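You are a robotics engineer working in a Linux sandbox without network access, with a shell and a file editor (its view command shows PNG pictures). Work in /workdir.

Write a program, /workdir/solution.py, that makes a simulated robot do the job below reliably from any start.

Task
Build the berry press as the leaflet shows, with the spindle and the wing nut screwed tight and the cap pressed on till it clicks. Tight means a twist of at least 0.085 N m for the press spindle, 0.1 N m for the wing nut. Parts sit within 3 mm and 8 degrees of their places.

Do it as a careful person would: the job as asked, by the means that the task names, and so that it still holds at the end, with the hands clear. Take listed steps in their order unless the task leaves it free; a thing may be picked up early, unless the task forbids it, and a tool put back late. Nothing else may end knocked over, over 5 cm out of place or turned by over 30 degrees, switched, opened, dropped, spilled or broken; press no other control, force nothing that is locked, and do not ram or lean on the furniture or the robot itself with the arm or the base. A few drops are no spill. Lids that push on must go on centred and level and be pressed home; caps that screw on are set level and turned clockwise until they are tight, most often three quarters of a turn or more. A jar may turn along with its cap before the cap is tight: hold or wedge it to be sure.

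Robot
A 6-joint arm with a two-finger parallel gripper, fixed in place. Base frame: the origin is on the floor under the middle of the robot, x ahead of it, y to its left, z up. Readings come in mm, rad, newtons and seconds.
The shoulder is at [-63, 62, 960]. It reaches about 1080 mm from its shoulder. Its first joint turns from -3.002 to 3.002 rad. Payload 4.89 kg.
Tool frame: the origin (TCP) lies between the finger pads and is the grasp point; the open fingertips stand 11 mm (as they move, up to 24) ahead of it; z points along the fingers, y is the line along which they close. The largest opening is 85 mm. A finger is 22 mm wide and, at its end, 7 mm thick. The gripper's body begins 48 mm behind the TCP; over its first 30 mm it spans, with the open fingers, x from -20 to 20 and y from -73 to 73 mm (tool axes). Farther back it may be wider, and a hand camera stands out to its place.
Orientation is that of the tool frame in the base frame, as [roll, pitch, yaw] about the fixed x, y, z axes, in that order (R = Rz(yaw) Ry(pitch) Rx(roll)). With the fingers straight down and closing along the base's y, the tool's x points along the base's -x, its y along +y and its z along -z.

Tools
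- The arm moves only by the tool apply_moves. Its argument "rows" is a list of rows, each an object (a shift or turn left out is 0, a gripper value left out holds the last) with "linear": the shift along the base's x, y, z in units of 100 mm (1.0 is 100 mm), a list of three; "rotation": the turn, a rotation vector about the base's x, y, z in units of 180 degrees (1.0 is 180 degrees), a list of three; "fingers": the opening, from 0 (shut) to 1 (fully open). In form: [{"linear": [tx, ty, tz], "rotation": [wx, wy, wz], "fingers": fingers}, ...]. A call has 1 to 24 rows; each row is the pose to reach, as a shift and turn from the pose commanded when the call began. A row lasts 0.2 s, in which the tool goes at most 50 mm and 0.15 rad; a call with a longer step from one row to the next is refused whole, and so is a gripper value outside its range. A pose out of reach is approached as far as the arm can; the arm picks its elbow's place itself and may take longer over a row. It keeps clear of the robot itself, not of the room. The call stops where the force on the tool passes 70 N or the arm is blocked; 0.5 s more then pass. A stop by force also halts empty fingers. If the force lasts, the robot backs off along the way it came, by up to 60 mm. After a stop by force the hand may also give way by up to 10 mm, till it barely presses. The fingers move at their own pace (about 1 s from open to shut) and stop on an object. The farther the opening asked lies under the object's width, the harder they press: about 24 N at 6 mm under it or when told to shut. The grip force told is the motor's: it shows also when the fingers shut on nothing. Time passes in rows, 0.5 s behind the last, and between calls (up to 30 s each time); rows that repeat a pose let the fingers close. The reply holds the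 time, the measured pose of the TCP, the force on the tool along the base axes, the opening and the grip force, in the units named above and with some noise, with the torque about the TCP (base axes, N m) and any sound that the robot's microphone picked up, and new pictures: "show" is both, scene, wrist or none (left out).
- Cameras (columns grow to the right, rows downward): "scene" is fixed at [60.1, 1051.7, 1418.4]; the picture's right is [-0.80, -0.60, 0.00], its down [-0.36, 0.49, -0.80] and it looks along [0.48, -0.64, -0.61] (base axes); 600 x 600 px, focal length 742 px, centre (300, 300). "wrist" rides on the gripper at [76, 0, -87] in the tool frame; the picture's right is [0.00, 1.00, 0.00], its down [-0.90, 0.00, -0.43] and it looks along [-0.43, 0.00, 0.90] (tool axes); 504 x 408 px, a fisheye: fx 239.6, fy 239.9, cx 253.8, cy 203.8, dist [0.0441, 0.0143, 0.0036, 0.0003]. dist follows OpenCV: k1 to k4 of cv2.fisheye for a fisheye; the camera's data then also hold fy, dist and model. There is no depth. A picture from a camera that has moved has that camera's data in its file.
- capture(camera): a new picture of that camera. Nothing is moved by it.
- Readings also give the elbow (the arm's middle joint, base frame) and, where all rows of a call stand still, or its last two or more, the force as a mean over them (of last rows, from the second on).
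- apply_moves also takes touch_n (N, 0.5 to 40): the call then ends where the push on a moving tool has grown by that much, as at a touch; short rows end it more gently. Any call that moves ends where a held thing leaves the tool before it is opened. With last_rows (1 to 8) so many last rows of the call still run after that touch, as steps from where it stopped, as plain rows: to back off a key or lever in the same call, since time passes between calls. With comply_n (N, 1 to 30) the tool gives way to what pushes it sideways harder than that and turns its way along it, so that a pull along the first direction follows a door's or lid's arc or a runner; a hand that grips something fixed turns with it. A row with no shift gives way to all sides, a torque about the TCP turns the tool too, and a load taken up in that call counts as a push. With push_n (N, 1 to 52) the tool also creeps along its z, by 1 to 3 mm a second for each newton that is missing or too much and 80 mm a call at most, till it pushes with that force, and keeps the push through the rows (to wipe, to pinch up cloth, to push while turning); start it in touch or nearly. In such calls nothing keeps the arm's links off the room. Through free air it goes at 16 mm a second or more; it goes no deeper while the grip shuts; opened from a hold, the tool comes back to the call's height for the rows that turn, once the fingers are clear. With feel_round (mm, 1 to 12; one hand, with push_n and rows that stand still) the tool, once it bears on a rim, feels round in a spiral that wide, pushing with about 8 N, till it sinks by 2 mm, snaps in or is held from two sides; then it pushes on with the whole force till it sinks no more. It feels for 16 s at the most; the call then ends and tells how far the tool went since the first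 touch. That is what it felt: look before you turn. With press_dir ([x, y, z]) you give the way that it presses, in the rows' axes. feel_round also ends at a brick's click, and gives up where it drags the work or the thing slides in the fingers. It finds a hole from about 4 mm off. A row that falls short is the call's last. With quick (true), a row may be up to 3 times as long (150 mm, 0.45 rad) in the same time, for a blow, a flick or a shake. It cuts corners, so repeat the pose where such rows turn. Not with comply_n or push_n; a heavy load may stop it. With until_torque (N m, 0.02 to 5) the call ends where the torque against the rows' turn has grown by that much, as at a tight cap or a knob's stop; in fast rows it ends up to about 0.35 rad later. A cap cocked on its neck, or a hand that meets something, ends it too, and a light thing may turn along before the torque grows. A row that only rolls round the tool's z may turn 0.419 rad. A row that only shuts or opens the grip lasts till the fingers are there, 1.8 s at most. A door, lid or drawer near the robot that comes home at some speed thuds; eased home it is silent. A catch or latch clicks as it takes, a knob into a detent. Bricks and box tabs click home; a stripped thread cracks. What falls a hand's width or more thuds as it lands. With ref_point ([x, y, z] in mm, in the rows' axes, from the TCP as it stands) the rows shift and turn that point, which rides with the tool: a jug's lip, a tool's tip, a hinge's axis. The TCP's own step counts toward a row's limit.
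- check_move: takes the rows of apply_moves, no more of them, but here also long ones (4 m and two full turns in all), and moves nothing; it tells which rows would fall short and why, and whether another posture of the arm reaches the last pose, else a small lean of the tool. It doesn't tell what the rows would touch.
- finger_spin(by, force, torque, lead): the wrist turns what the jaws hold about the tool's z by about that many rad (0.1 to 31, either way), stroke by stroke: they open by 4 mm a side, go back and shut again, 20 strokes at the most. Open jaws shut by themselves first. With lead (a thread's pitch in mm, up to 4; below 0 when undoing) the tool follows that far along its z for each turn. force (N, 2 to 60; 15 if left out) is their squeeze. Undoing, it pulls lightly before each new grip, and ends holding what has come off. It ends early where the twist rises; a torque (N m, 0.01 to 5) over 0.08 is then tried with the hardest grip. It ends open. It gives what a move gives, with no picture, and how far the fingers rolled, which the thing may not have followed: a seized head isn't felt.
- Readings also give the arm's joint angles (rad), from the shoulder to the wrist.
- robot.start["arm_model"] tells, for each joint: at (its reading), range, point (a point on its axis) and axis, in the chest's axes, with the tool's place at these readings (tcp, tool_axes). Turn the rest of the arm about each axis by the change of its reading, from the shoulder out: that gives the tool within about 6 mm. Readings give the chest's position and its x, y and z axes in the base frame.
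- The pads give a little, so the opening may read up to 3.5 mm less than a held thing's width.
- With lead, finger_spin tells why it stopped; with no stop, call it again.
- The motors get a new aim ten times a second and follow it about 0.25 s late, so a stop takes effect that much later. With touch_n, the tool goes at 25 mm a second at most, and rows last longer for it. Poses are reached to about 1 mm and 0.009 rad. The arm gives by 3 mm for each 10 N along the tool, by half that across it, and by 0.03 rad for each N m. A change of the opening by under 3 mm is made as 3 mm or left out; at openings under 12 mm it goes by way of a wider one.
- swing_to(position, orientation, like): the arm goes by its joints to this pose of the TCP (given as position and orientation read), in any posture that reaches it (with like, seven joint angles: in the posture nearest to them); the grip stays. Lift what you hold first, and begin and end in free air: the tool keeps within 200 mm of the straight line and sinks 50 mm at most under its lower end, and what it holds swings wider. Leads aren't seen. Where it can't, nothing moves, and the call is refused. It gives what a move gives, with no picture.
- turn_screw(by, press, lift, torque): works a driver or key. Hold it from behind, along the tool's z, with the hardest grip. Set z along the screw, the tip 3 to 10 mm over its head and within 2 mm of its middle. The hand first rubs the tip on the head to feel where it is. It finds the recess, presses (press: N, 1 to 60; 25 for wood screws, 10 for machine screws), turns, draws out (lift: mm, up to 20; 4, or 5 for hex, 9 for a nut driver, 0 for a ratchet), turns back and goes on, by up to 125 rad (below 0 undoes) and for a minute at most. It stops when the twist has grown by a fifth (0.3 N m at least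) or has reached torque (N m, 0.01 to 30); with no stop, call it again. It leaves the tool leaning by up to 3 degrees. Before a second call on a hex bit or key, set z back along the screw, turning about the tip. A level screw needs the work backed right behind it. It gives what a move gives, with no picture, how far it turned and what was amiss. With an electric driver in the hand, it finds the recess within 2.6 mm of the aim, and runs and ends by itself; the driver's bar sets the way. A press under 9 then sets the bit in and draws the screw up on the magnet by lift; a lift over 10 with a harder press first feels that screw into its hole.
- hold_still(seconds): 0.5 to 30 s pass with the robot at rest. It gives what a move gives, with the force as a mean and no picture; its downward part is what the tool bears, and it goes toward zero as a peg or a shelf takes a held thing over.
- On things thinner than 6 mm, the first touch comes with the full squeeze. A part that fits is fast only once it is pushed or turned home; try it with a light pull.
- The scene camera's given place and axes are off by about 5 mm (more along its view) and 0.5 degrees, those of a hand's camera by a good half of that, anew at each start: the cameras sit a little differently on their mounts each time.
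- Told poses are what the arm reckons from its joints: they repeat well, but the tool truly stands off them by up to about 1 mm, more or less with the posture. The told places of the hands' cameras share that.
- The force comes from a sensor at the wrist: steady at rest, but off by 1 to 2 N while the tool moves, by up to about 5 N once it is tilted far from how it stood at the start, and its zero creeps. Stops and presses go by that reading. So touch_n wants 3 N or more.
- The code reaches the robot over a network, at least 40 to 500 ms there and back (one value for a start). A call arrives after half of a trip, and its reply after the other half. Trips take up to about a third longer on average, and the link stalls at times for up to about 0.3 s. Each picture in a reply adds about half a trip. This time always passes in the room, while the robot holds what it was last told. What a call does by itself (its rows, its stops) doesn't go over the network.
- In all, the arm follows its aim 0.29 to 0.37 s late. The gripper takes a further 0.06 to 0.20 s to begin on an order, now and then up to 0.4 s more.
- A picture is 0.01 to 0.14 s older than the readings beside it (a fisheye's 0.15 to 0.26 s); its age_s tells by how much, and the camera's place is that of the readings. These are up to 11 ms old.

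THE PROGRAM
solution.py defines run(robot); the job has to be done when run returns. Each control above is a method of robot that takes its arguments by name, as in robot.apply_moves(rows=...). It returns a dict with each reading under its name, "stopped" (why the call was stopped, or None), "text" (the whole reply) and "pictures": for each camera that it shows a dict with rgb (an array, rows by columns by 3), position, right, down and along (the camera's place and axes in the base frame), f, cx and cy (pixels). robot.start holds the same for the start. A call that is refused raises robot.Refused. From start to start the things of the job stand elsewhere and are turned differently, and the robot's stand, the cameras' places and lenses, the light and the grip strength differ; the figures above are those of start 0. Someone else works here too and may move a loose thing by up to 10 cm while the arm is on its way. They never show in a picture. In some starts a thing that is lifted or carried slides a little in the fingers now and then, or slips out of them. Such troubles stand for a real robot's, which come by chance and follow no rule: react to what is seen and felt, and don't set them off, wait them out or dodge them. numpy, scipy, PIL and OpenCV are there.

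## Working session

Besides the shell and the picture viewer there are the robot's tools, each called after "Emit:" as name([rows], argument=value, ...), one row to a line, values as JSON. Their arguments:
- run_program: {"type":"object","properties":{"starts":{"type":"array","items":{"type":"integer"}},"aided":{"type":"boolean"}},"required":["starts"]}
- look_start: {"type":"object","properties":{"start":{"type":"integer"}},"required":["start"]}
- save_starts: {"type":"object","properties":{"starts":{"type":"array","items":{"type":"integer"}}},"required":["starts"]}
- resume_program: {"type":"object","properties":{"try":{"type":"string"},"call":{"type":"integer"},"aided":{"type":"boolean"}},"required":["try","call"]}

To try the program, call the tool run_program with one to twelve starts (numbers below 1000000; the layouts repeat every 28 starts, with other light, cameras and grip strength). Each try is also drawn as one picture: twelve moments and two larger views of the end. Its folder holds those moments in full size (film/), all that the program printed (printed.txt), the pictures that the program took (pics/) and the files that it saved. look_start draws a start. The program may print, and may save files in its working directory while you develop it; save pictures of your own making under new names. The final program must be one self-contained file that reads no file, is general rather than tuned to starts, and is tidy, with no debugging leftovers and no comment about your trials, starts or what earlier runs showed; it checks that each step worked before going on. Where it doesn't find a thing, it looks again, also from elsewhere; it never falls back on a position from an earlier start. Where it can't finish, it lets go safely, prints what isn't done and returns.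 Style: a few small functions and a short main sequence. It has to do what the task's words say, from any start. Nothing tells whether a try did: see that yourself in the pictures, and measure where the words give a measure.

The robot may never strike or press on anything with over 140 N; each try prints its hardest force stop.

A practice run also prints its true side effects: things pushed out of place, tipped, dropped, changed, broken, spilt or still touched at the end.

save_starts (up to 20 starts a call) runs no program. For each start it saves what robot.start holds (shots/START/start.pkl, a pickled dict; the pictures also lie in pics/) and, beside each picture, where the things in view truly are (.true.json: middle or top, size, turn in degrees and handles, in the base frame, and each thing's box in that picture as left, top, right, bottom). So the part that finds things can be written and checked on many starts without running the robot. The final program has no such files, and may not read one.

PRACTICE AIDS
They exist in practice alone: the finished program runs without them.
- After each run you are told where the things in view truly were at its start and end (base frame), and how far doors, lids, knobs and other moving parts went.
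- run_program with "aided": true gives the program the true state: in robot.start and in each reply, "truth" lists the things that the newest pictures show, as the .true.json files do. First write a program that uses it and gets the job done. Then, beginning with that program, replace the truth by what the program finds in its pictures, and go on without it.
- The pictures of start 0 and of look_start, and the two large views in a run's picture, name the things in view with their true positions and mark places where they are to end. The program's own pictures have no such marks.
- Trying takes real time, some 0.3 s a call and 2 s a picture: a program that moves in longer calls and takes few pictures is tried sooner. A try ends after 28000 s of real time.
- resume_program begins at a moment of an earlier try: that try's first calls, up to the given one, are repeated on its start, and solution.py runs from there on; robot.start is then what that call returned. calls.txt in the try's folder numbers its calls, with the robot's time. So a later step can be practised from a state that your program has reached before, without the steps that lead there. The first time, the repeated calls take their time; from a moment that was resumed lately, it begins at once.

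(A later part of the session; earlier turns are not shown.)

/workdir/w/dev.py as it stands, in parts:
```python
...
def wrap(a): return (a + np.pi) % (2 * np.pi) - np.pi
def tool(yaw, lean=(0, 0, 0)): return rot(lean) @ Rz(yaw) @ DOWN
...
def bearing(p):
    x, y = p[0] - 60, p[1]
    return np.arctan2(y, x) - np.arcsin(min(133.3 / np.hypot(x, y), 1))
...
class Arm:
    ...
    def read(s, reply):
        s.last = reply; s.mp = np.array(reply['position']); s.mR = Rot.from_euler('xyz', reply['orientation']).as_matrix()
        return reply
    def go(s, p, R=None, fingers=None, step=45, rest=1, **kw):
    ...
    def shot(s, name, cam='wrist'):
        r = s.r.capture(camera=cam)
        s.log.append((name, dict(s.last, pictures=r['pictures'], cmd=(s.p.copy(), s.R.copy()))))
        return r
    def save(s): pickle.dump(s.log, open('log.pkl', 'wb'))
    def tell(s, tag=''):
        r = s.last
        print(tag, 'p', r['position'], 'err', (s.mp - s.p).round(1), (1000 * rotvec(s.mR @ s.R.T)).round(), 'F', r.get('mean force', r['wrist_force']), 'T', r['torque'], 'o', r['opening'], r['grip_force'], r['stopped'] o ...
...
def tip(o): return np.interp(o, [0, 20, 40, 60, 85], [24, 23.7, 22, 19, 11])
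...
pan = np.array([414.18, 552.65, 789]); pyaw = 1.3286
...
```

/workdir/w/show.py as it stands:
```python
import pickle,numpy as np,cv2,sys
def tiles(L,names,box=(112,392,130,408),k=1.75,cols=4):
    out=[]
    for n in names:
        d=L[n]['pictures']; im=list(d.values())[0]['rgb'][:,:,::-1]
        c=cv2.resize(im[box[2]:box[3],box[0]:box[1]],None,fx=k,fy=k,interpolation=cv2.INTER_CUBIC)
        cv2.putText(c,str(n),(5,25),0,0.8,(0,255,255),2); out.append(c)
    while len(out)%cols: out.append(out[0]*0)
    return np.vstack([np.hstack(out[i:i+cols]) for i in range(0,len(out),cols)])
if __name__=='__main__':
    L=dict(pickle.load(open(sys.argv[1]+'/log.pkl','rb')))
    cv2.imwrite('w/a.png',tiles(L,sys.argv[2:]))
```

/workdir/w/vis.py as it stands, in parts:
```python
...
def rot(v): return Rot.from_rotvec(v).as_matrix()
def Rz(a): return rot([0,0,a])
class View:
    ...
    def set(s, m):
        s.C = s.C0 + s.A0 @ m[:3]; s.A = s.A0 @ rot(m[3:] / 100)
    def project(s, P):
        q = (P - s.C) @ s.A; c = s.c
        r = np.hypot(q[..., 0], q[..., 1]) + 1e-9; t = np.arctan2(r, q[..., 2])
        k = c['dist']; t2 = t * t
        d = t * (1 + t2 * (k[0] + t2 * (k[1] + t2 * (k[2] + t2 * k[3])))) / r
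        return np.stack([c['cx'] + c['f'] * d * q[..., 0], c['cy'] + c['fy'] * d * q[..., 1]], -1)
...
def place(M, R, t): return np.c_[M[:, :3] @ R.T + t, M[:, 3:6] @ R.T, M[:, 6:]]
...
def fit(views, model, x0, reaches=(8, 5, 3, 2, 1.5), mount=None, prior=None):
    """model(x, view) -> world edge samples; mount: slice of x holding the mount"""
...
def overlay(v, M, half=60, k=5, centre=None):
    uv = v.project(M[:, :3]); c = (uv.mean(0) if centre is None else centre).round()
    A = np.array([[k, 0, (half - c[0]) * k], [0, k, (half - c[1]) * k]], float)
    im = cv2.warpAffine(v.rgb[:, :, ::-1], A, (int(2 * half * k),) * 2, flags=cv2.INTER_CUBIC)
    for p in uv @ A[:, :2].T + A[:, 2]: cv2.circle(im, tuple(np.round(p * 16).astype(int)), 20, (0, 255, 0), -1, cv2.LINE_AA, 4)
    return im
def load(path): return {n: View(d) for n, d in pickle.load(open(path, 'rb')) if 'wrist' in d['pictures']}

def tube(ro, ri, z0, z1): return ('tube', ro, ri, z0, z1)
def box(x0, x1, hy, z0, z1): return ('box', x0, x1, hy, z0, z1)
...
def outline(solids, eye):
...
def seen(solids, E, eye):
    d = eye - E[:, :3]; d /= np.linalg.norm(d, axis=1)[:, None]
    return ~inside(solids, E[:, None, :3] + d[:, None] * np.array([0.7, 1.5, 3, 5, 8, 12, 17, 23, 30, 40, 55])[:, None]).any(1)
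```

View /workdir/w/a.png

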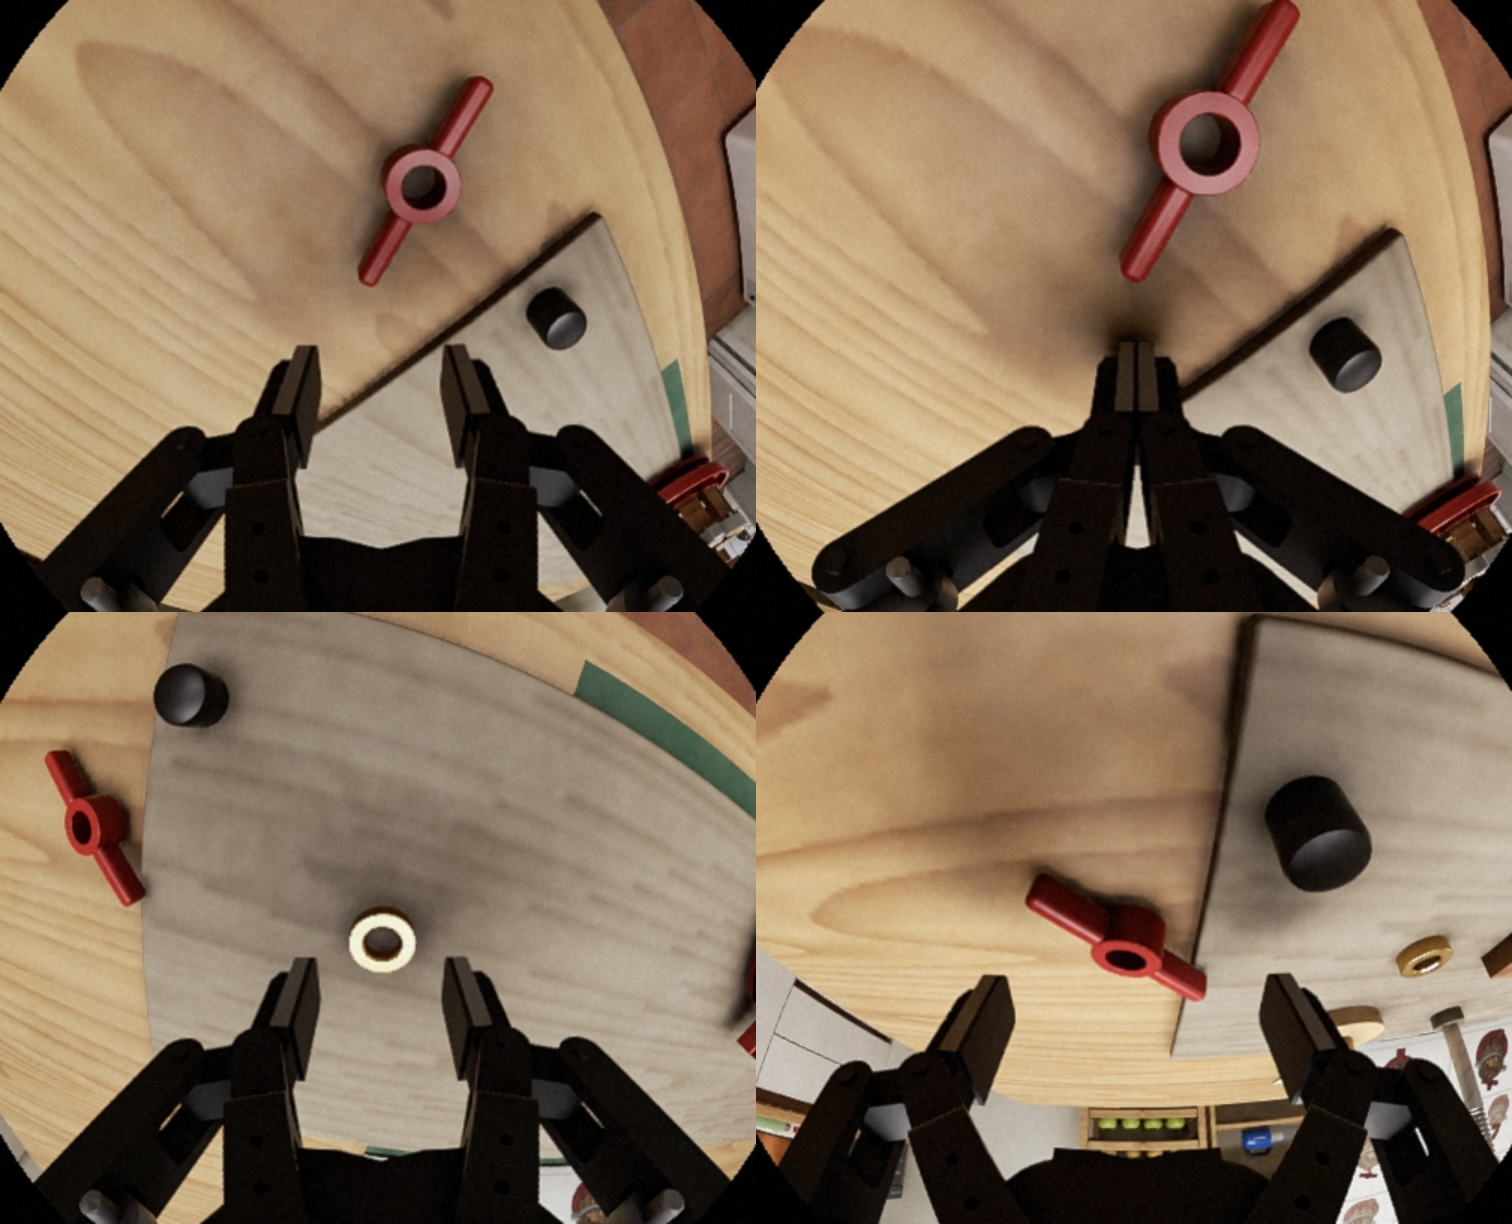

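```bash
cd /workdir; cat runs/009_start18/calls.txt | sed -n '1,6p;70,125p' | cut -c1-150; cat w/t9.py | head -60
```

```text
1 2.5 s apply_moves
2 6.1 s apply_moves
3 7.5 s apply_moves
4 9.1 s apply_moves
5 10.3 s apply_moves
6 11.6 s apply_moves
70 122.6 s apply_moves
71 124.3 s apply_moves
72 125.5 s apply_moves
73 126.9 s apply_moves
74 128.3 s apply_moves
75 131.8 s apply_moves
76 133.2 s apply_moves
77 135.6 s apply_moves
78 137.0 s apply_moves
79 138.4 s apply_moves
80 141.9 s apply_moves
81 143.3 s apply_moves
82 145.1 s apply_moves
83 146.3 s apply_moves
84 147.7 s apply_moves
85 149.0 s apply_moves
86 150.8 s apply_moves
87 152.2 s apply_moves
88 154.6 s apply_moves
89 156.0 s apply_moves
90 157.4 s apply_moves
91 159.4 s apply_moves
92 160.7 s apply_moves
93 162.5 s apply_moves
94 163.7 s apply_moves
95 165.1 s apply_moves
96 166.4 s apply_moves
97 169.0 s apply_moves
98 170.4 s apply_moves
99 170.6 s capture
100 173.1 s apply_moves
101 174.6 s apply_moves
102 176.0 s apply_moves
103 178.6 s apply_moves
104 180.0 s apply_moves
105 181.6 s apply_moves
106 182.8 s apply_moves
107 184.2 s apply_moves
108 185.5 s apply_moves
109 189.9 s apply_moves
110 191.3 s apply_moves
111 191.5 s capture
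112 194.0 s apply_moves
113 195.4 s apply_moves
114 196.8 s apply_moves
115 200.0 s apply_moves
116 200.1 s capture
117 202.7 s apply_moves
118 204.3 s apply_moves
119 204.5 s capture
120 205.8 s apply_moves
121 207.6 s apply_moves
122 207.7 s capture
123 209.2 s apply_moves
124 210.8 s apply_moves
125 211.0 s capture
import sys; sys.path.insert(0,'w')
from vis import *
np.set_printoptions(precision=2,suppress=True,linewidth=150)
V=load('runs/005_start18/log.pkl'); m=np.load('w/m18.npy')
for v in V.values(): v.set(m)
out=[]
def dims(name,sol,x0,show,prior=None,reaches=(6,4,3,2,1.5),views=None):
    vs=[v for n,v in V.items() if n[:-1]==name] if views is None else [V[n] for n in views]
    x=np.array(x0,float)
    for reach in reaches:
        keep={}
        def model(x,v):
            R=Rz(x[3]/100)@rot([x[4]/100,x[5]/100,0]); eye=R.T@(v.C-x[:3]); S=sol(*x[6:]); E=outline(S,eye)
            if id(v) not in keep: keep[id(v)]=seen(S,E,eye)
            return place(E[keep[id(v)]],R,x[:3])
        pr=np.full(len(x),0.05)
        if prior: pr[prior]=10
        x,e=fit(vs,model,x,reaches=(reach,),prior=pr)
    print(name,x,e)
    for s in show: out.append(overlay(vs[s],model(x,vs[s]),82,3))
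dims('nut',lambda a,b,h,l,w,z0,z1:[tube(a,b,0,h),box(a,l,w,z0,z1),box(-l,-a,w,z0,z1)],[484.5,122.5,741,-231,0,18,13,7.5,16,40,3.5,2,15],[0,1,2,3])
cv2.imwrite('w/a.png',np.hstack(out))
```

```bash
cd /workdir; cat runs/009_start18/calls.txt | sed -n '168,275p' | tr '\n' ';' | cut -c1-3000; cat > w/t10.py <<'E'
import sys; sys.path.insert(0,'w')
from vis import *
np.set_printoptions(precision=2,suppress=True,linewidth=150)
V=load('runs/009_start18/log.pkl'); m=np.load('w/m18.npy')
for v in V.values(): v.set(m)
def back(v,u,z):
    s=least_squares(lambda x:v.project(np.r_[x,z])-u,v.C[:2]+v.A[:2,2]*100); return s.x
v=V['nutpre']; c=back(v,np.array([423,186])/1.5,756); a=back(v,np.array([482,80])/1.5,754); b=back(v,np.array([367,282])/1.5,754)
print(c,a,b,np.arctan2(*(a-b)[::-1]))
out=[]
def dims(name,sol,x0,show,prior=None,reaches=(6,4,3,2,1.5),views=None):
    vs=[v for n,v in V.items() if n[:-1]==name] if views is None else [V[n] for n in views]
    x=np.array(x0,float)
    for reach in reaches:
        keep={}
        def model(x,v):
            R=Rz(x[3]/100)@rot([x[4]/100,x[5]/100,0]); eye=R.T@(v.C-x[:3]); S=sol(*x[6:]); E=outline(S,eye)
            if id(v) not in keep: keep[id(v)]=seen(S,E,eye)
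            return place(E[keep[id(v)]],R,x[:3])
        pr=np.full(len(x),0.05)
        if prior: pr[prior]=10
        x,e=fit(vs,model,x,reaches=(reach,),prior=pr)
    print(name,x,e)
    for s in show: out.append(overlay(vs[s],model(x,vs[s]),110,3))
dims('nut',lambda a,b,h,l,w,z0,z1:[tube(a,b,0,h),box(a,l,w,z0,z1),box(-l,-a,w,z0,z1)],[*c,740,100*np.arctan2(*(a-b)[::-1]),0,0,13,7.5,16,42,3.5,2,15],[0,1],prior=[2,4,5],views=['nutpre','nutgrip'])
cv2.imwrite('w/a.png',np.hstack(out))
E
python3 w/t10.py
```

```text
168 258.8 s apply_moves;169 258.9 s capture;170 259.2 s capture;171 310.9 s finger_spin;172 363.0 s finger_spin;173 408.3 s finger_spin;174 409.7 s apply_moves;175 411.3 s apply_moves;176 411.4 s capture;177 414.9 s apply_moves;178 415.1 s capture;179 416.3 s apply_moves;180 420.3 s apply_moves;181 421.9 s apply_moves;182 422.1 s capture;183 423.3 s apply_moves;184 424.9 s apply_moves;185 425.1 s capture;186 426.3 s apply_moves;187 428.1 s apply_moves;188 428.3 s capture;189 431.0 s apply_moves;190 432.1 s apply_moves;191 432.3 s capture;192 437.6 s apply_moves;193 442.8 s apply_moves;194 443.0 s capture;195 444.9 s apply_moves;196 446.4 s apply_moves;197 446.6 s capture;198 447.9 s apply_moves;199 450.1 s apply_moves;200 451.9 s apply_moves;201 452.0 s capture;202 453.3 s apply_moves;203 454.9 s apply_moves;204 455.0 s capture;205 456.3 s apply_moves;206 458.1 s apply_moves;207 458.3 s capture;208 460.5 s apply_moves;209 461.7 s apply_moves;210 461.9 s capture;211 467.1 s apply_moves;212 468.5 s apply_moves;213 468.7 s capture;214 470.4 s apply_moves;215 471.9 s apply_moves;216 472.1 s capture;217 473.4 s apply_moves;218 477.1 s apply_moves;219 478.9 s apply_moves;220 479.1 s capture;221 480.4 s apply_moves;222 482.2 s apply_moves;223 482.3 s capture;224 483.6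 s apply_moves;225 485.4 s apply_moves;226 485.6 s capture;227 487.6 s apply_moves;228 488.8 s apply_moves;229 489.0 s capture;230 493.9 s apply_moves;231 494.1 s capture;232 495.8 s apply_moves;233 497.2 s apply_moves;234 497.3 s capture;235 498.6 s apply_moves;236 501.0 s apply_moves;237 502.8 s apply_moves;238 502.9 s capture;239 504.2 s apply_moves;240 506.0 s apply_moves;241 506.1 s capture;242 507.4 s apply_moves;243 509.2 s apply_moves;244 509.4 s capture;245 512.0 s apply_moves;246 513.2 s apply_moves;247 513.4 s capture;248 517.3 s apply_moves;249 517.5 s capture;250 519.2 s apply_moves;251 520.6 s apply_moves;252 520.7 s capture;253 522.0 s apply_moves;254 525.0 s apply_moves;255 527.0 s apply_moves;256 527.1 s capture;257 528.4 s apply_moves;258 530.4 s apply_moves;259 530.5 s capture;260 531.8 s apply_moves;261 533.6 s apply_moves;262 533.8 s capture;263 539.0 s apply_moves;264 540.2 s apply_moves;265 540.4 s capture;266 542.1 s apply_moves;267 542.3 s capture;268 543.9 s apply_moves;269 545.5 s apply_moves;270 547.1 s apply_moves;271 548.7 s apply_moves;272 550.3 s apply_moves;273 551.9 s apply_moves;274 553.5 s apply_moves;275 555.0 s apply_moves;
[433.63  87.09] [396.3   73.24] [471.68 101.19] -2.7865656998699384
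nut [ 433.83   87.63  739.99 -280.41    0.01    0.03   12.39    7.67   15.59   40.81    2.66    0.7    16.94] 0.22034504427627508
```

View /workdir/w/a.png

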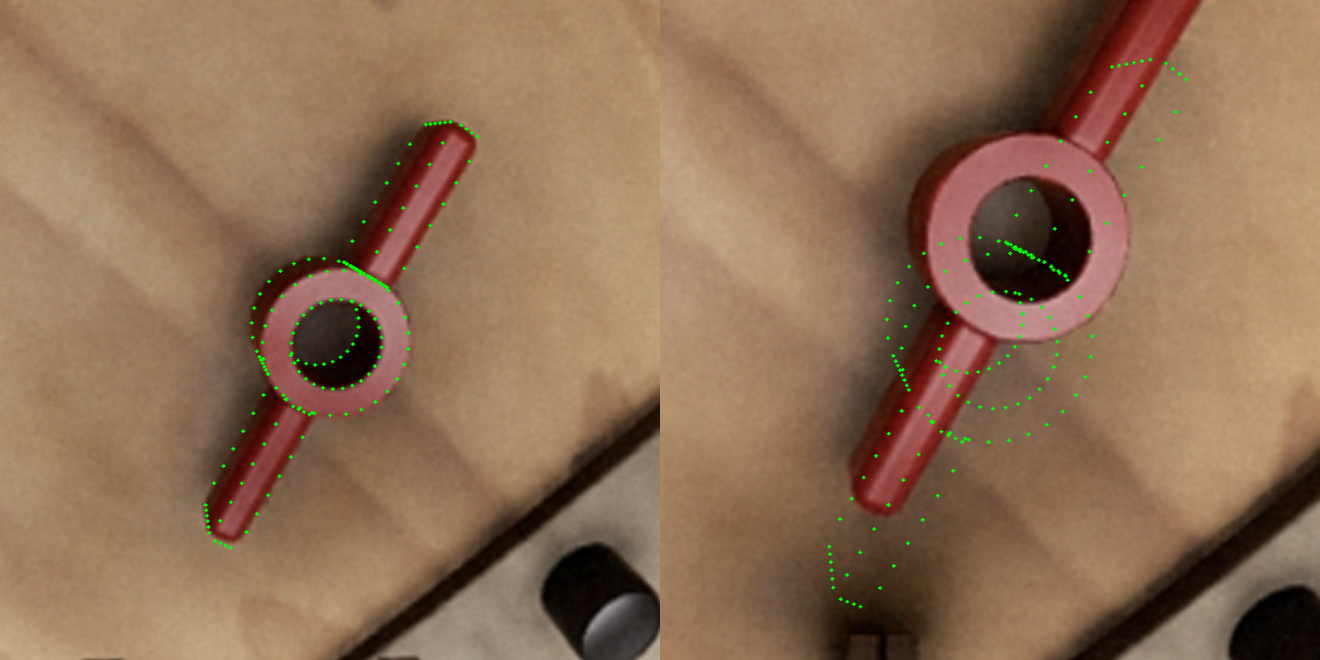

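```bash
cd /workdir; cat >> w/t10.py <<'E'
out=[]
S=lambda a,b,h,l,w,z0,z1:[tube(a,b,0,h),box(a,l,w,z0,z1),box(-l,-a,w,z0,z1)]
v=V['nutgrip']; c=back(v,np.array([1208-756,142])/1.5,756);print(c)
for n in ['nutgrip','nutheld']:
    dims('nut',S,[*c,740,-280,0,0,12.5,7.6,16,41,3.5,2,16],[0],prior=[4,5,6,7,8,9,10,11,12],views=[n])
dims('nut',S,[433.8,87.6,740,-280,0,0,12.5,7.6,16,41,3.5,2,16],[0],prior=[4,5,6,7,8,9,10,11,12],views=['nutpre'])
cv2.imwrite('w/a.png',np.hstack(out))
for n in ['washpre','washgrip','washheld','nutpre','nutgrip','nutheld']: print(n,V[n].d['time'],V[n].c.get('age_s'))
E
python3 w/t10.py
```

```text
[433.63  87.09] [396.3   73.24] [471.68 101.19] -2.7865656998699384
nut [ 433.83   87.63  739.99 -280.41    0.01    0.03   12.39    7.67   15.59   40.81    2.66    0.7    16.94] 0.22034504427627508
[422.21  78.53]
nut [ 422.04   79.47  739.15 -278.8    -0.02   -0.02   12.58    7.83   15.97   40.96    3.06    2.02   16.  ] 0.18687077591816942
nut [ 422.15   78.85  742.61 -278.9    -0.04    0.     12.03    7.69   15.98   41.03    1.79    2.01   15.98] 0.2252631477771883
nut [ 433.81   87.76  739.41 -280.5     0.02    0.     12.43    7.7    15.89   40.99    2.92    1.97   16.15] 0.17377669036599686
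washpre 502.8 0.191
washgrip 506.0 0.196
washheld 509.2 0.187
nutpre 527.0 0.191
nutgrip 530.4 0.205
nutheld 533.6 0.186
```

View /workdir/w/a.png

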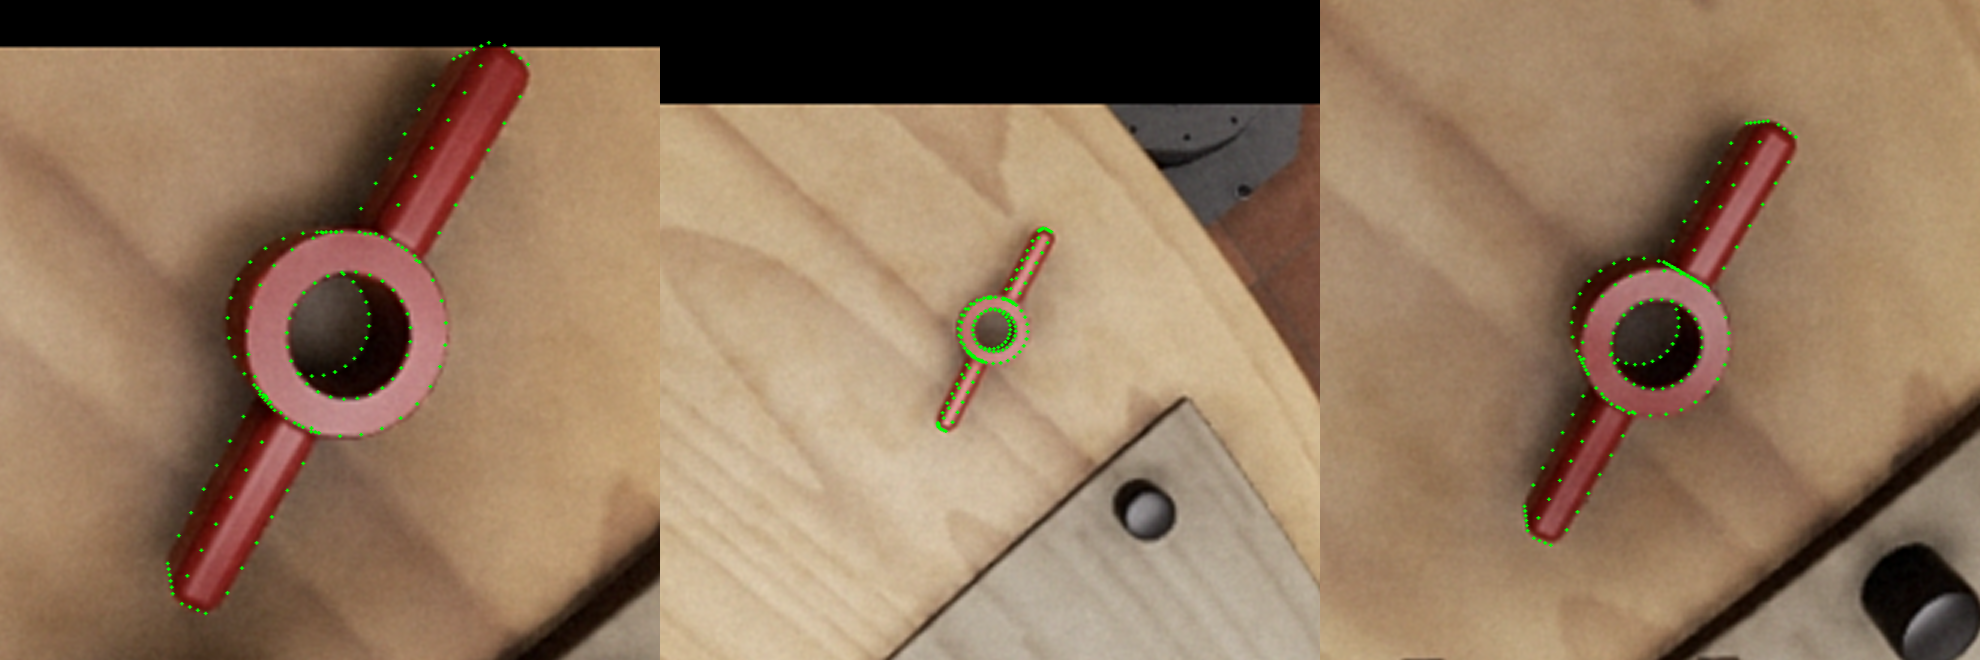

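```bash
cd /workdir
cat w/dev.py > solution.py; cat >> solution.py <<'E'
def run(robot):
    a = Arm(robot)
    c = np.array([422.1, 79.3, 740]); up = 2 + tip(25); p = c + [0, 0, up]
    a.go([p[0], p[1], 900], tool(0.353), fingers=42); a.go(p + [0, 0, 30]); a.shot('nutpre'); a.go(p); a.go(a.p, fingers=0); a.tell('grip'); a.shot('nutgrip')
    a.go(p + [0, 0, 15], step=8, rest=0); a.go([p[0], p[1], 930 + up]); a.tell('held'); a.shot('nutheld')
    a.go([pan[0], pan[1], 930 + up], tool(bearing(pan) + 2.9)); a.go([pan[0], pan[1], 918 + up]); a.shot('nutover')
    a.go([pan[0], pan[1], 880 + up], step=3, touch_n=4); a.tell('down'); print('   bottom', a.mp[2] - up); a.shot('nuton')
    for i in range(14):
        a.go(a.p, Rz(-0.41) @ a.R, push_n=5, until_torque=0.12); a.tell('turn'); print('   bottom', a.mp[2] - up, a.last['joint angles'][-1], a.last['text'][:0]); a.p = np.r_[a.p[:2], a.mp[2] - 1.0]
        if a.last['stopped']: break
    print(a.last['text'])
    a.shot('nutturned'); a.shot('s', 'scene')
    a.save()
E
```

```text
(no output)
```

Emit:
resume_program(try="009_start18", call=262)

```text
start 18: the program ran to its end; ended at 581 s after 31 calls; force stops 0; side effects: bp nut is still touched; picture: runs/010_start18/film.png
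truly, at the start (base frame, mm): iron press pan middle [424.0, 551.0, 769.0], turned 76.0 degrees; oak stave middle [425.0, 850.0, 785.0], turned 0.0 degrees; oak stave middle [425.0, 805.0, 785.0], turned 0.0 degrees; oak stave middle [425.0, 760.0, 785.0], turned 0.0 degrees; oak stave middle [425.0, 715.0, 785.0], turned 0.0 degrees; oak stave middle [425.0, 670.0, 785.0], turned 0.0 degrees; oak stave middle [485.0, 850.0, 785.0], turned 0.0 degrees; oak stave middle [485.0, 805.0, 785.0], turned 0.0 degrees; oak stave middle [485.0, 760.0, 785.0], turned 0.0 degrees; oak stave middle [485.0, 715.0, 785.0], turned 0.0 degrees; oak stave middle [485.0, 670.0, 785.0], turned 0.0 degrees; steel hoop middle [595.0, 760.0, 757.0], turned -90.0 degrees; pressing plate middle [605.0, 260.0, 783.0], turned -90.0 degrees; pressing block middle [500.0, 355.0, 757.0], turned -90.0 degrees; pressing block middle [395.0, 367.0, 757.0], turned 152.0 degrees; thrust washer middle [500.0, 265.0, 754.0], turned -90.0 degrees
truly, at the end (base frame, mm): iron press pan middle [424.0, 551.0, 769.0], turned 76.0 degrees; oak stave middle [373.0, 578.0, 809.0], turned -122.0 degrees; oak stave middle [433.0, 508.0, 809.0], turned 22.0 degrees; oak stave middle [396.0, 598.0, 809.0], turned 22.0 degrees; oak stave middle [403.0, 506.0, 809.0], turned -14.0 degrees; oak stave middle [451.0, 584.0, 809.0], turned 130.0 degrees; oak stave middle [426.0, 600.0, 809.0], turned -14.0 degrees; oak stave middle [377.0, 522.0, 809.0], turned -50.0 degrees; oak stave middle [463.0, 556.0, 809.0], turned 94.0 degrees; oak stave middle [366.0, 549.0, 809.0], turned 94.0 degrees; oak stave middle [455.0, 527.0, 809.0], turned 58.0 degrees; steel hoop middle [415.0, 552.0, 835.0], turned -104.0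 degrees; pressing plate middle [414.0, 553.0, 817.0], turned -60.0 degrees; pressing block middle [414.0, 553.0, 857.0], turned -104.0 degrees; pressing block middle [415.0, 553.0, 871.0], turned 166.0 degrees; thrust washer middle [414.0, 553.0, 882.0], turned -31.0 degrees
the tool got 
   bottom 895.4250000000001
turn p [413.9, 553.0, 920.6] err [ 0.   0.1 -0.1] [-1. -0.  3.] F [-1.3, -0.2, 2.6] T [-0.02, -0.14, 0.02] o 26.0 31.7  
   bottom 895.325 -2.491 
turn p [413.9, 553.1, 920.5] err [0.  0.2 0.9] [-1.  0.  1.] F [-1.3, -0.9, 4.6] T [0.06, -0.09, 0.04] o 26.0 31.5  
   bottom 895.225 -2.077 
turn p [413.9, 553.2, 920.4] err [0.  0.3 0.9] [-1.  1.  8.] F [-1.2, -0.4, 4.6] T [-0.03, -0.11, 0.04] o 26.0 31.2  
   bottom 895.125 -1.674 
turn p [413.9, 553.1, 920.3] err [0.  0.2 0.9] [1. 2. 4.] F [-0.3, 1.9, 4.3] T [0.04, -0.07, 0.04] o 26.0 31.8  
   bottom 895.025 -1.262 
turn p [414.0, 553.2, 920.2] err [0.1 0.3 0.9] [ 2. -0.  0.] F [-0.7, -0.2, 2.9] T [0.05, -0.1, 0.03] o 26.0 31.9  
   bottom 894.9250000000001 -0.848 
turn p [414.2, 553.2, 920.2] err [0.3 0.3 1. ] [ 4. -0.  4.] F [0.3, 2.8, 2.4] T [0.0, -0.06, 0.03] o 26.0 32.2  
   bottom 894.9250000000001 -0.442 
turn p [414.3, 553.3, 920.1] err [0.4 0.4 0.9] [ 1. -1.  4.] F [-0.6, -0.3, 4.8] T [-0.03, -0.06, 0.03] o 26.0 31.7  
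   bottom 894.825 -0.031 
turn p [414.4, 553.2, 920.0] err [0.5 0.3 0.9] [ 1. -2.  4.] F [-0.4, -0.7, 2.9] T [0.08, -0.06, 0.02] o 26.0 32.1  
   bottom 894.725 0.379 
turn p [414.4, 553.1, 919.9] err [0.5 0.2 0.9] [ 0. -2.  3.] F [-0.5, -0.6, 2.7] T [0.06, -0.07, 0.04] o 26.0 31.8  
   bottom 894.625 0.789 
turn p [414.4, 553.0, 919.8] err [0.5 0.1 0.9] [-0. -2.  5.] F [-1.0, 0.0, 2.2] T [-0.03, -0.16, 0.04] o 26.0 31.1  
   bottom 894.525 1.197 
turn p [414.2, 552.9, 919.5] err [0.3 0.  0.7] [-2. -1. -0.] F [-1.0, -0.5, 2.8] T [0.05, -0.12, 0.04] o 26.0 31.4  
   bottom 894.225 1.611 
turn p [414.2, 552.8, 919.4] err [ 0.3 -0.1  0.9] [-2. -1.  5.] F [-0.8, -0.6, 4.7] T [-0.01, -0.05, 0.03] o 26.0 32.0  
   bottom 894.125 2.018 
turn p [414.1, 552.8, 919.3] err [ 0.2 -0.1  0.9] [-2.  0.  1.] F [-1.2, -0.9, 4.7] T [0.05, -0.1, 0.03] o 26.0 31.6  
   bottom 894.025 2.431 
turn p [414.0, 552.9, 919.2] err [0.1 0.  0.9] [-2.  1.  5.] F [-1.2, -0.8, 4.6] T [0.04, -0.09, 0.04] o 26.0 31.6  
   bottom 893.9250000000001 2.838 
time: 580.0
position: [414.0, 552.9, 919.2]
orientation: [-3.141, 0.0, 1.1]
wrist_force: [-1.2, -0.8, 4.6]
torque: [0.04, -0.09, 0.04]
opening: 26.0
grip_force: 31.6
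joint angles: [0.796, 0.471, 0.0, 1.569, 2.04, 1.571, 2.838]
elbow: [190.1, 143.2, 1339.0]
joints allow a turn about the tool's z of: [0.175, -5.76]
chest position: [-0.1, -0.2, 960.1]
chest axes: [[1.0, 0.0, 0.0001], [0.0, 1.0, 0.0001], [-0.0001, -0.0001, 1.0]]
```

```bash
cd /workdir; head -8 runs/010_start18/printed.txt; python3 w/show.py runs/010_start18 nutpre nutgrip nutheld nutover nuton nutturned; tail -35 runs/010_start18/calls.txt | tr '\n' ';'
```

```text
grip p [422.1, 79.5, 765.2] err [ 0.   0.2 -0.1] [-1. -0. -0.] F [-0.82, 0.15, 0.02] T [-0.01, -0.12, 0.02] o 26.0 32.1  
held p [421.8, 79.5, 954.9] err [-0.3  0.2 -0.4] [1. 1. 2.] F [-0.6, 0.1, -1.3] T [-0.04, -0.1, 0.01] o 26.0 32.1  
RESYNC stopped in row 10: the force on the tool changed by as much  [-0.3  0.2 15.4]
down p [413.9, 552.9, 920.7] err [0. 0. 0.] [0. 0. 0.] F [-0.5, 0.0, 0.4] T [0.0, -0.02, 0.0] o 26.0 31.8 stopped in row 10: the force on the tool changed by as much as was asked; the commanded pose now lies on the row's line, as far along as the tool got 
   bottom 895.4250000000001
turn p [413.9, 553.0, 920.6] err [ 0.   0.1 -0.1] [-1. -0.  3.] F [-1.3, -0.2, 2.6] T [-0.02, -0.14, 0.02] o 26.0 31.7  
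   bottom 895.325 -2.491 
turn p [413.9, 553.1, 920.5] err [0.  0.2 0.9] [-1.  0.  1.] F [-1.3, -0.9, 4.6] T [0.06, -0.09, 0.04] o 26.0 31.5  
259 530.5 s capture;260 531.8 s apply_moves;261 533.6 s apply_moves;262 533.8 s capture;263 535.6 s apply_moves;264 537.2 s apply_moves;265 537.4 s capture;266 538.6 s apply_moves;267 540.4 s apply_moves;268 540.6 s capture;269 541.8 s apply_moves;270 543.6 s apply_moves;271 543.8 s capture;272 549.0 s apply_moves;273 550.6 s apply_moves;274 551.8 s apply_moves;275 552.0 s capture;276 554.7 s apply_moves;277 554.8 s capture;278 556.7 s apply_moves;279 558.5 s apply_moves;280 560.3 s apply_moves;281 562.0 s apply_moves;282 563.8 s apply_moves;283 565.6 s apply_moves;284 567.5 s apply_moves;285 569.3 s apply_moves;286 571.0 s apply_moves;287 572.9 s apply_moves;288 574.6 s apply_moves;289 576.4 s apply_moves;290 578.2 s apply_moves;291 580.0 s apply_moves;292 580.2 s capture;293 580.5 s capture;
```

View /workdir/w/a.png

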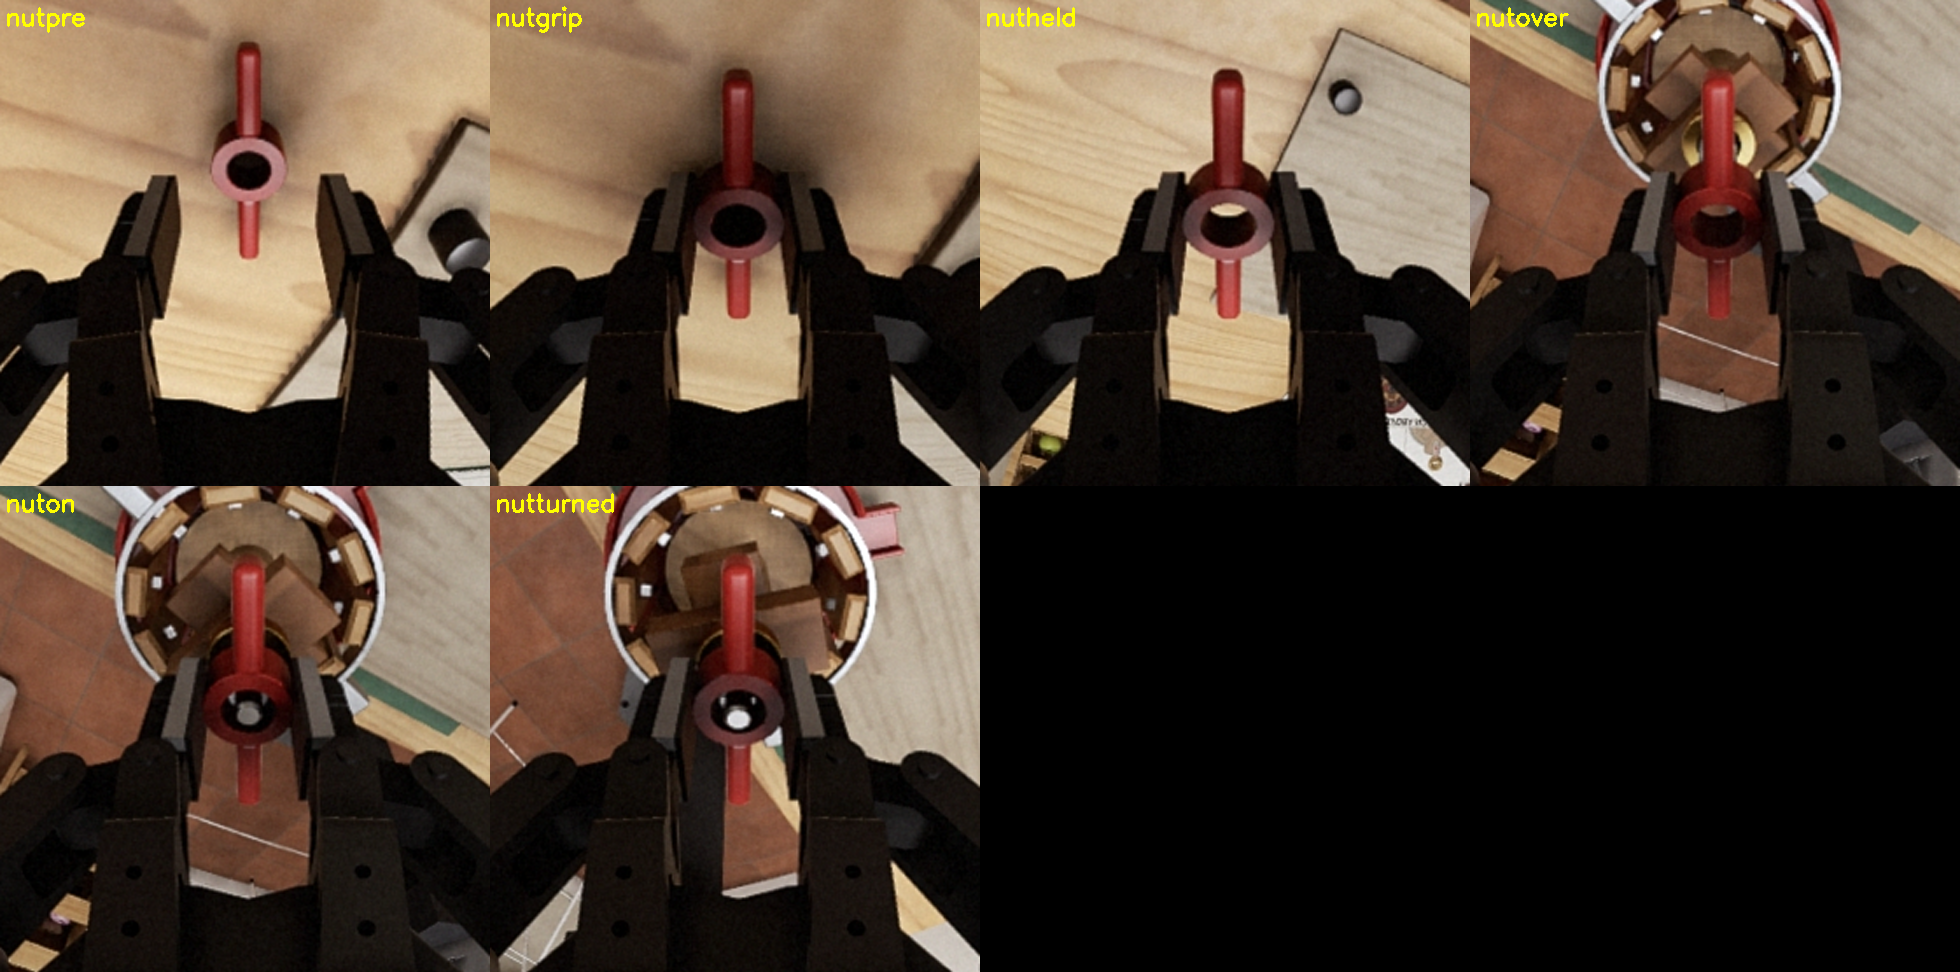

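```bash
cd /workdir; cat w/dev.py > solution.py; cat >> solution.py <<'E'
def row(dz=0, roll=0, f=None):
    r = dict(linear=[0, 0, dz / 100], rotation=[0, 0, -wrap(roll) / np.pi])
    if f is not None: r['fingers'] = f / 85
    return r
def run(robot):
    a = Arm(robot); up = 2 + tip(25)
    def rows(rs, **kw):
        a.read(robot.apply_moves(rows=rs, **kw)); a.p, a.R = a.mp, a.mR
    def regrip():
        rs = [row(0, 0, 38), row(20, 0)] + [row(20, -np.pi * k / 8) for k in range(1, 9)] + [row(20, -np.pi), row(10, -np.pi), row(1, -np.pi), row(1, -np.pi), row(1, -np.pi, 0)]
        rows(rs); a.tell('regrip'); print(a.last['time'], a.last['joint angles'][-1])
    while a.mp[2] - up > 887.6:
        regrip()
        rows([row(0, np.pi * k / 8) for k in range(1, 9)], push_n=4, until_torque=0.12); a.tell('turn'); print('   bottom', a.mp[2] - up, a.last['time'], a.last['joint angles'][-1])
        if a.last['stopped']: break
    done = False
    for s in range(5):
        regrip(); a.shot('re%d' % s)
        for k in range(1, 17):
            rows([row(0, np.pi / 32), row(0, np.pi / 16)], push_n=4); a.tell('turn'); print('   bottom', a.mp[2] - up, a.last['time'], a.last['joint angles'][-1])
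            if abs(a.last['torque'][2] - 0.03) > 0.13: done = True; break
        if done: break
    print(a.last['text'])
    a.shot('nutturned'); rows([row(0, 0, 40), row(40, 0)]); a.shot('after'); a.shot('s', 'scene')
    a.save()
E
```

```text
(no output)
```

Emit:
resume_program(try="010_start18", call=293)

```text
start 18: the program ran to its end; ended at 747 s after 104 calls; force stops 0; side effects: none; picture: runs/011_start18/film.png
truly, at the start (base frame, mm): iron press pan middle [424.0, 551.0, 769.0], turned 76.0 degrees; oak stave middle [425.0, 850.0, 785.0], turned 0.0 degrees; oak stave middle [425.0, 805.0, 785.0], turned 0.0 degrees; oak stave middle [425.0, 760.0, 785.0], turned 0.0 degrees; oak stave middle [425.0, 715.0, 785.0], turned 0.0 degrees; oak stave middle [425.0, 670.0, 785.0], turned 0.0 degrees; oak stave middle [485.0, 850.0, 785.0], turned 0.0 degrees; oak stave middle [485.0, 805.0, 785.0], turned 0.0 degrees; oak stave middle [485.0, 760.0, 785.0], turned 0.0 degrees; oak stave middle [485.0, 715.0, 785.0], turned 0.0 degrees; oak stave middle [485.0, 670.0, 785.0], turned 0.0 degrees; steel hoop middle [595.0, 760.0, 757.0], turned -90.0 degrees; pressing plate middle [605.0, 260.0, 783.0], turned -90.0 degrees; pressing block middle [500.0, 355.0, 757.0], turned -90.0 degrees; pressing block middle [395.0, 367.0, 757.0], turned 152.0 degrees; thrust washer middle [500.0, 265.0, 754.0], turned -90.0 degrees
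truly, at the end (base frame, mm): iron press pan middle [424.0, 550.0, 769.0], turned 76.0 degrees; oak stave middle [373.0, 578.0, 809.0], turned -122.0 degrees; oak stave middle [433.0, 508.0, 809.0], turned 22.0 degrees; oak stave middle [396.0, 597.0, 809.0], turned 22.0 degrees; oak stave middle [402.0, 505.0, 809.0], turned -14.0 degrees; oak stave middle [452.0, 584.0, 809.0], turned 130.0 degrees; oak stave middle [426.0, 600.0, 809.0], turned -14.0 degrees; oak stave middle [377.0, 522.0, 809.0], turned -50.0 degrees; oak stave middle [463.0, 556.0, 809.0], turned 94.0 degrees; oak stave middle [366.0, 549.0, 809.0], turned 94.0 degrees; oak stave middle [456.0, 526.0, 809.0], turned 58.0 degrees; steel hoop middle [415.0, 552.0, 835.0], turned -104.0 degrees; pressing plate middle [414.0, 553.0, 817.0], turned -60.0 degrees; pressing block middle [414.0, 552.0, 857.0], turned -104.0 degrees; pressing block middle [414.0, 553.0, 871.0], turned 166.0 degrees; thrust washer middle [414.0, 553.0, 882.0], turned -31.0 degrees
, 552.5, 929.1] err [0. 0. 0.] [0. 0. 0.] F [-1.0, -1.5, 4.7] T [0.09, -0.1, 0.12] o 8.1 31.5  
   bottom 903.825 726.9 0.087
turn p [413.2, 552.5, 929.1] err [0. 0. 0.] [0. 0. 0.] F [-0.8, -0.8, 2.4] T [0.06, -0.14, 0.09] o 8.1 32.2  
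   bottom 903.825 728.1 0.281
turn p [413.1, 552.6, 929.0] err [0. 0. 0.] [0. 0. 0.] F [-1.7, -0.9, 4.6] T [0.07, -0.06, 0.12] o 8.1 31.9  
   bottom 903.725 729.3 0.476
turn p [413.2, 552.6, 929.0] err [0. 0. 0.] [0. 0. 0.] F [0.7, 1.6, 3.5] T [0.11, -0.07, 0.05] o 8.1 31.6  
   bottom 903.725 730.5 0.674
turn p [413.2, 552.6, 929.3] err [0. 0. 0.] [0. 0. 0.] F [-0.5, 1.2, 3.7] T [0.13, -0.07, 0.13] o 8.1 31.6  
   bottom 904.025 731.7 0.869
turn p [413.3, 552.7, 929.3] err [0. 0. 0.] [0. 0. 0.] F [-0.1, 2.7, 3.7] T [0.1, -0.12, 0.06] o 8.1 31.3  
   bottom 904.025 732.9 1.068
turn p [413.7, 552.6, 929.3] err [0. 0. 0.] [0. 0. 0.] F [0.3, 1.3, 3.8] T [0.11, -0.09, 0.13] o 8.1 32.2  
   bottom 904.025 734.0 1.262
turn p [413.7, 552.7, 929.3] err [0. 0. 0.] [0. 0. 0.] F [-0.1, 1.7, 4.0] T [0.09, -0.2, 0.07] o 8.1 31.3  
   bottom 904.025 735.2 1.459
turn p [413.6, 552.6, 929.0] err [0. 0. 0.] [0. 0. 0.] F [0.6, 1.8, 3.9] T [0.09, -0.08, 0.11] o 8.1 31.8  
   bottom 903.725 736.4 1.655
turn p [413.7, 552.4, 929.0] err [0. 0. 0.] [0. 0. 0.] F [1.4, -1.1, 3.2] T [0.06, -0.09, 0.1] o 8.1 31.8  
   bottom 903.725 737.6 1.855
turn p [413.6, 552.5, 929.0] err [0. 0. 0.] [0. 0. 0.] F [0.8, -1.3, 4.0] T [0.07, -0.14, 0.1] o 8.1 32.0  
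   bottom 903.725 738.8 2.051
turn p [413.7, 552.3, 929.0] err [0. 0. 0.] [0. 0. 0.] F [-0.5, -1.0, 4.3] T [0.02, -0.06, 0.07] o 8.1 31.7  
   bottom 903.725 740.0 2.244
turn p [413.5, 552.1, 928.9] err [0. 0. 0.] [0. 0. 0.] F [-1.3, -1.8, 4.7] T [0.13, -0.14, 0.13] o 8.1 31.8  
   bottom 903.625 741.1 2.438
turn p [413.5, 551.9, 929.1] err [0. 0. 0.] [0. 0. 0.] F [-0.8, -1.3, 4.4] T [0.08, -0.06, 0.08] o 8.1 31.8  
   bottom 903.825 742.3 2.639
turn p [413.3, 551.9, 929.1] err [0. 0. 0.] [0. 0. 0.] F [-0.7, -1.4, 4.5] T [0.11, -0.08, 0.12] o 8.1 31.4  
   bottom 903.825 743.5 2.836
time: 743.5
position: [413.3, 551.9, 929.1]
orientation: [3.141, 0.0, 1.101]
wrist_force: [-0.7, -1.4, 4.5]
torque: [0.11, -0.08, 0.12]
opening: 8.1
grip_force: 31.4
joint angles: [0.796, 0.459, 0.0, 1.56, 2.019, 1.571, 2.836]
elbow: [187.0, 139.0, 1341.0]
joints allow a turn about the tool's z of: [0.175, -5.76]
chest position: [-0.1, -0.1, 960.1]
chest axes: [[1.0, 0.0, 0.0001], [0.0, 1.0, 0.0001], [-0.0001, -0.0001, 1.0]]
```

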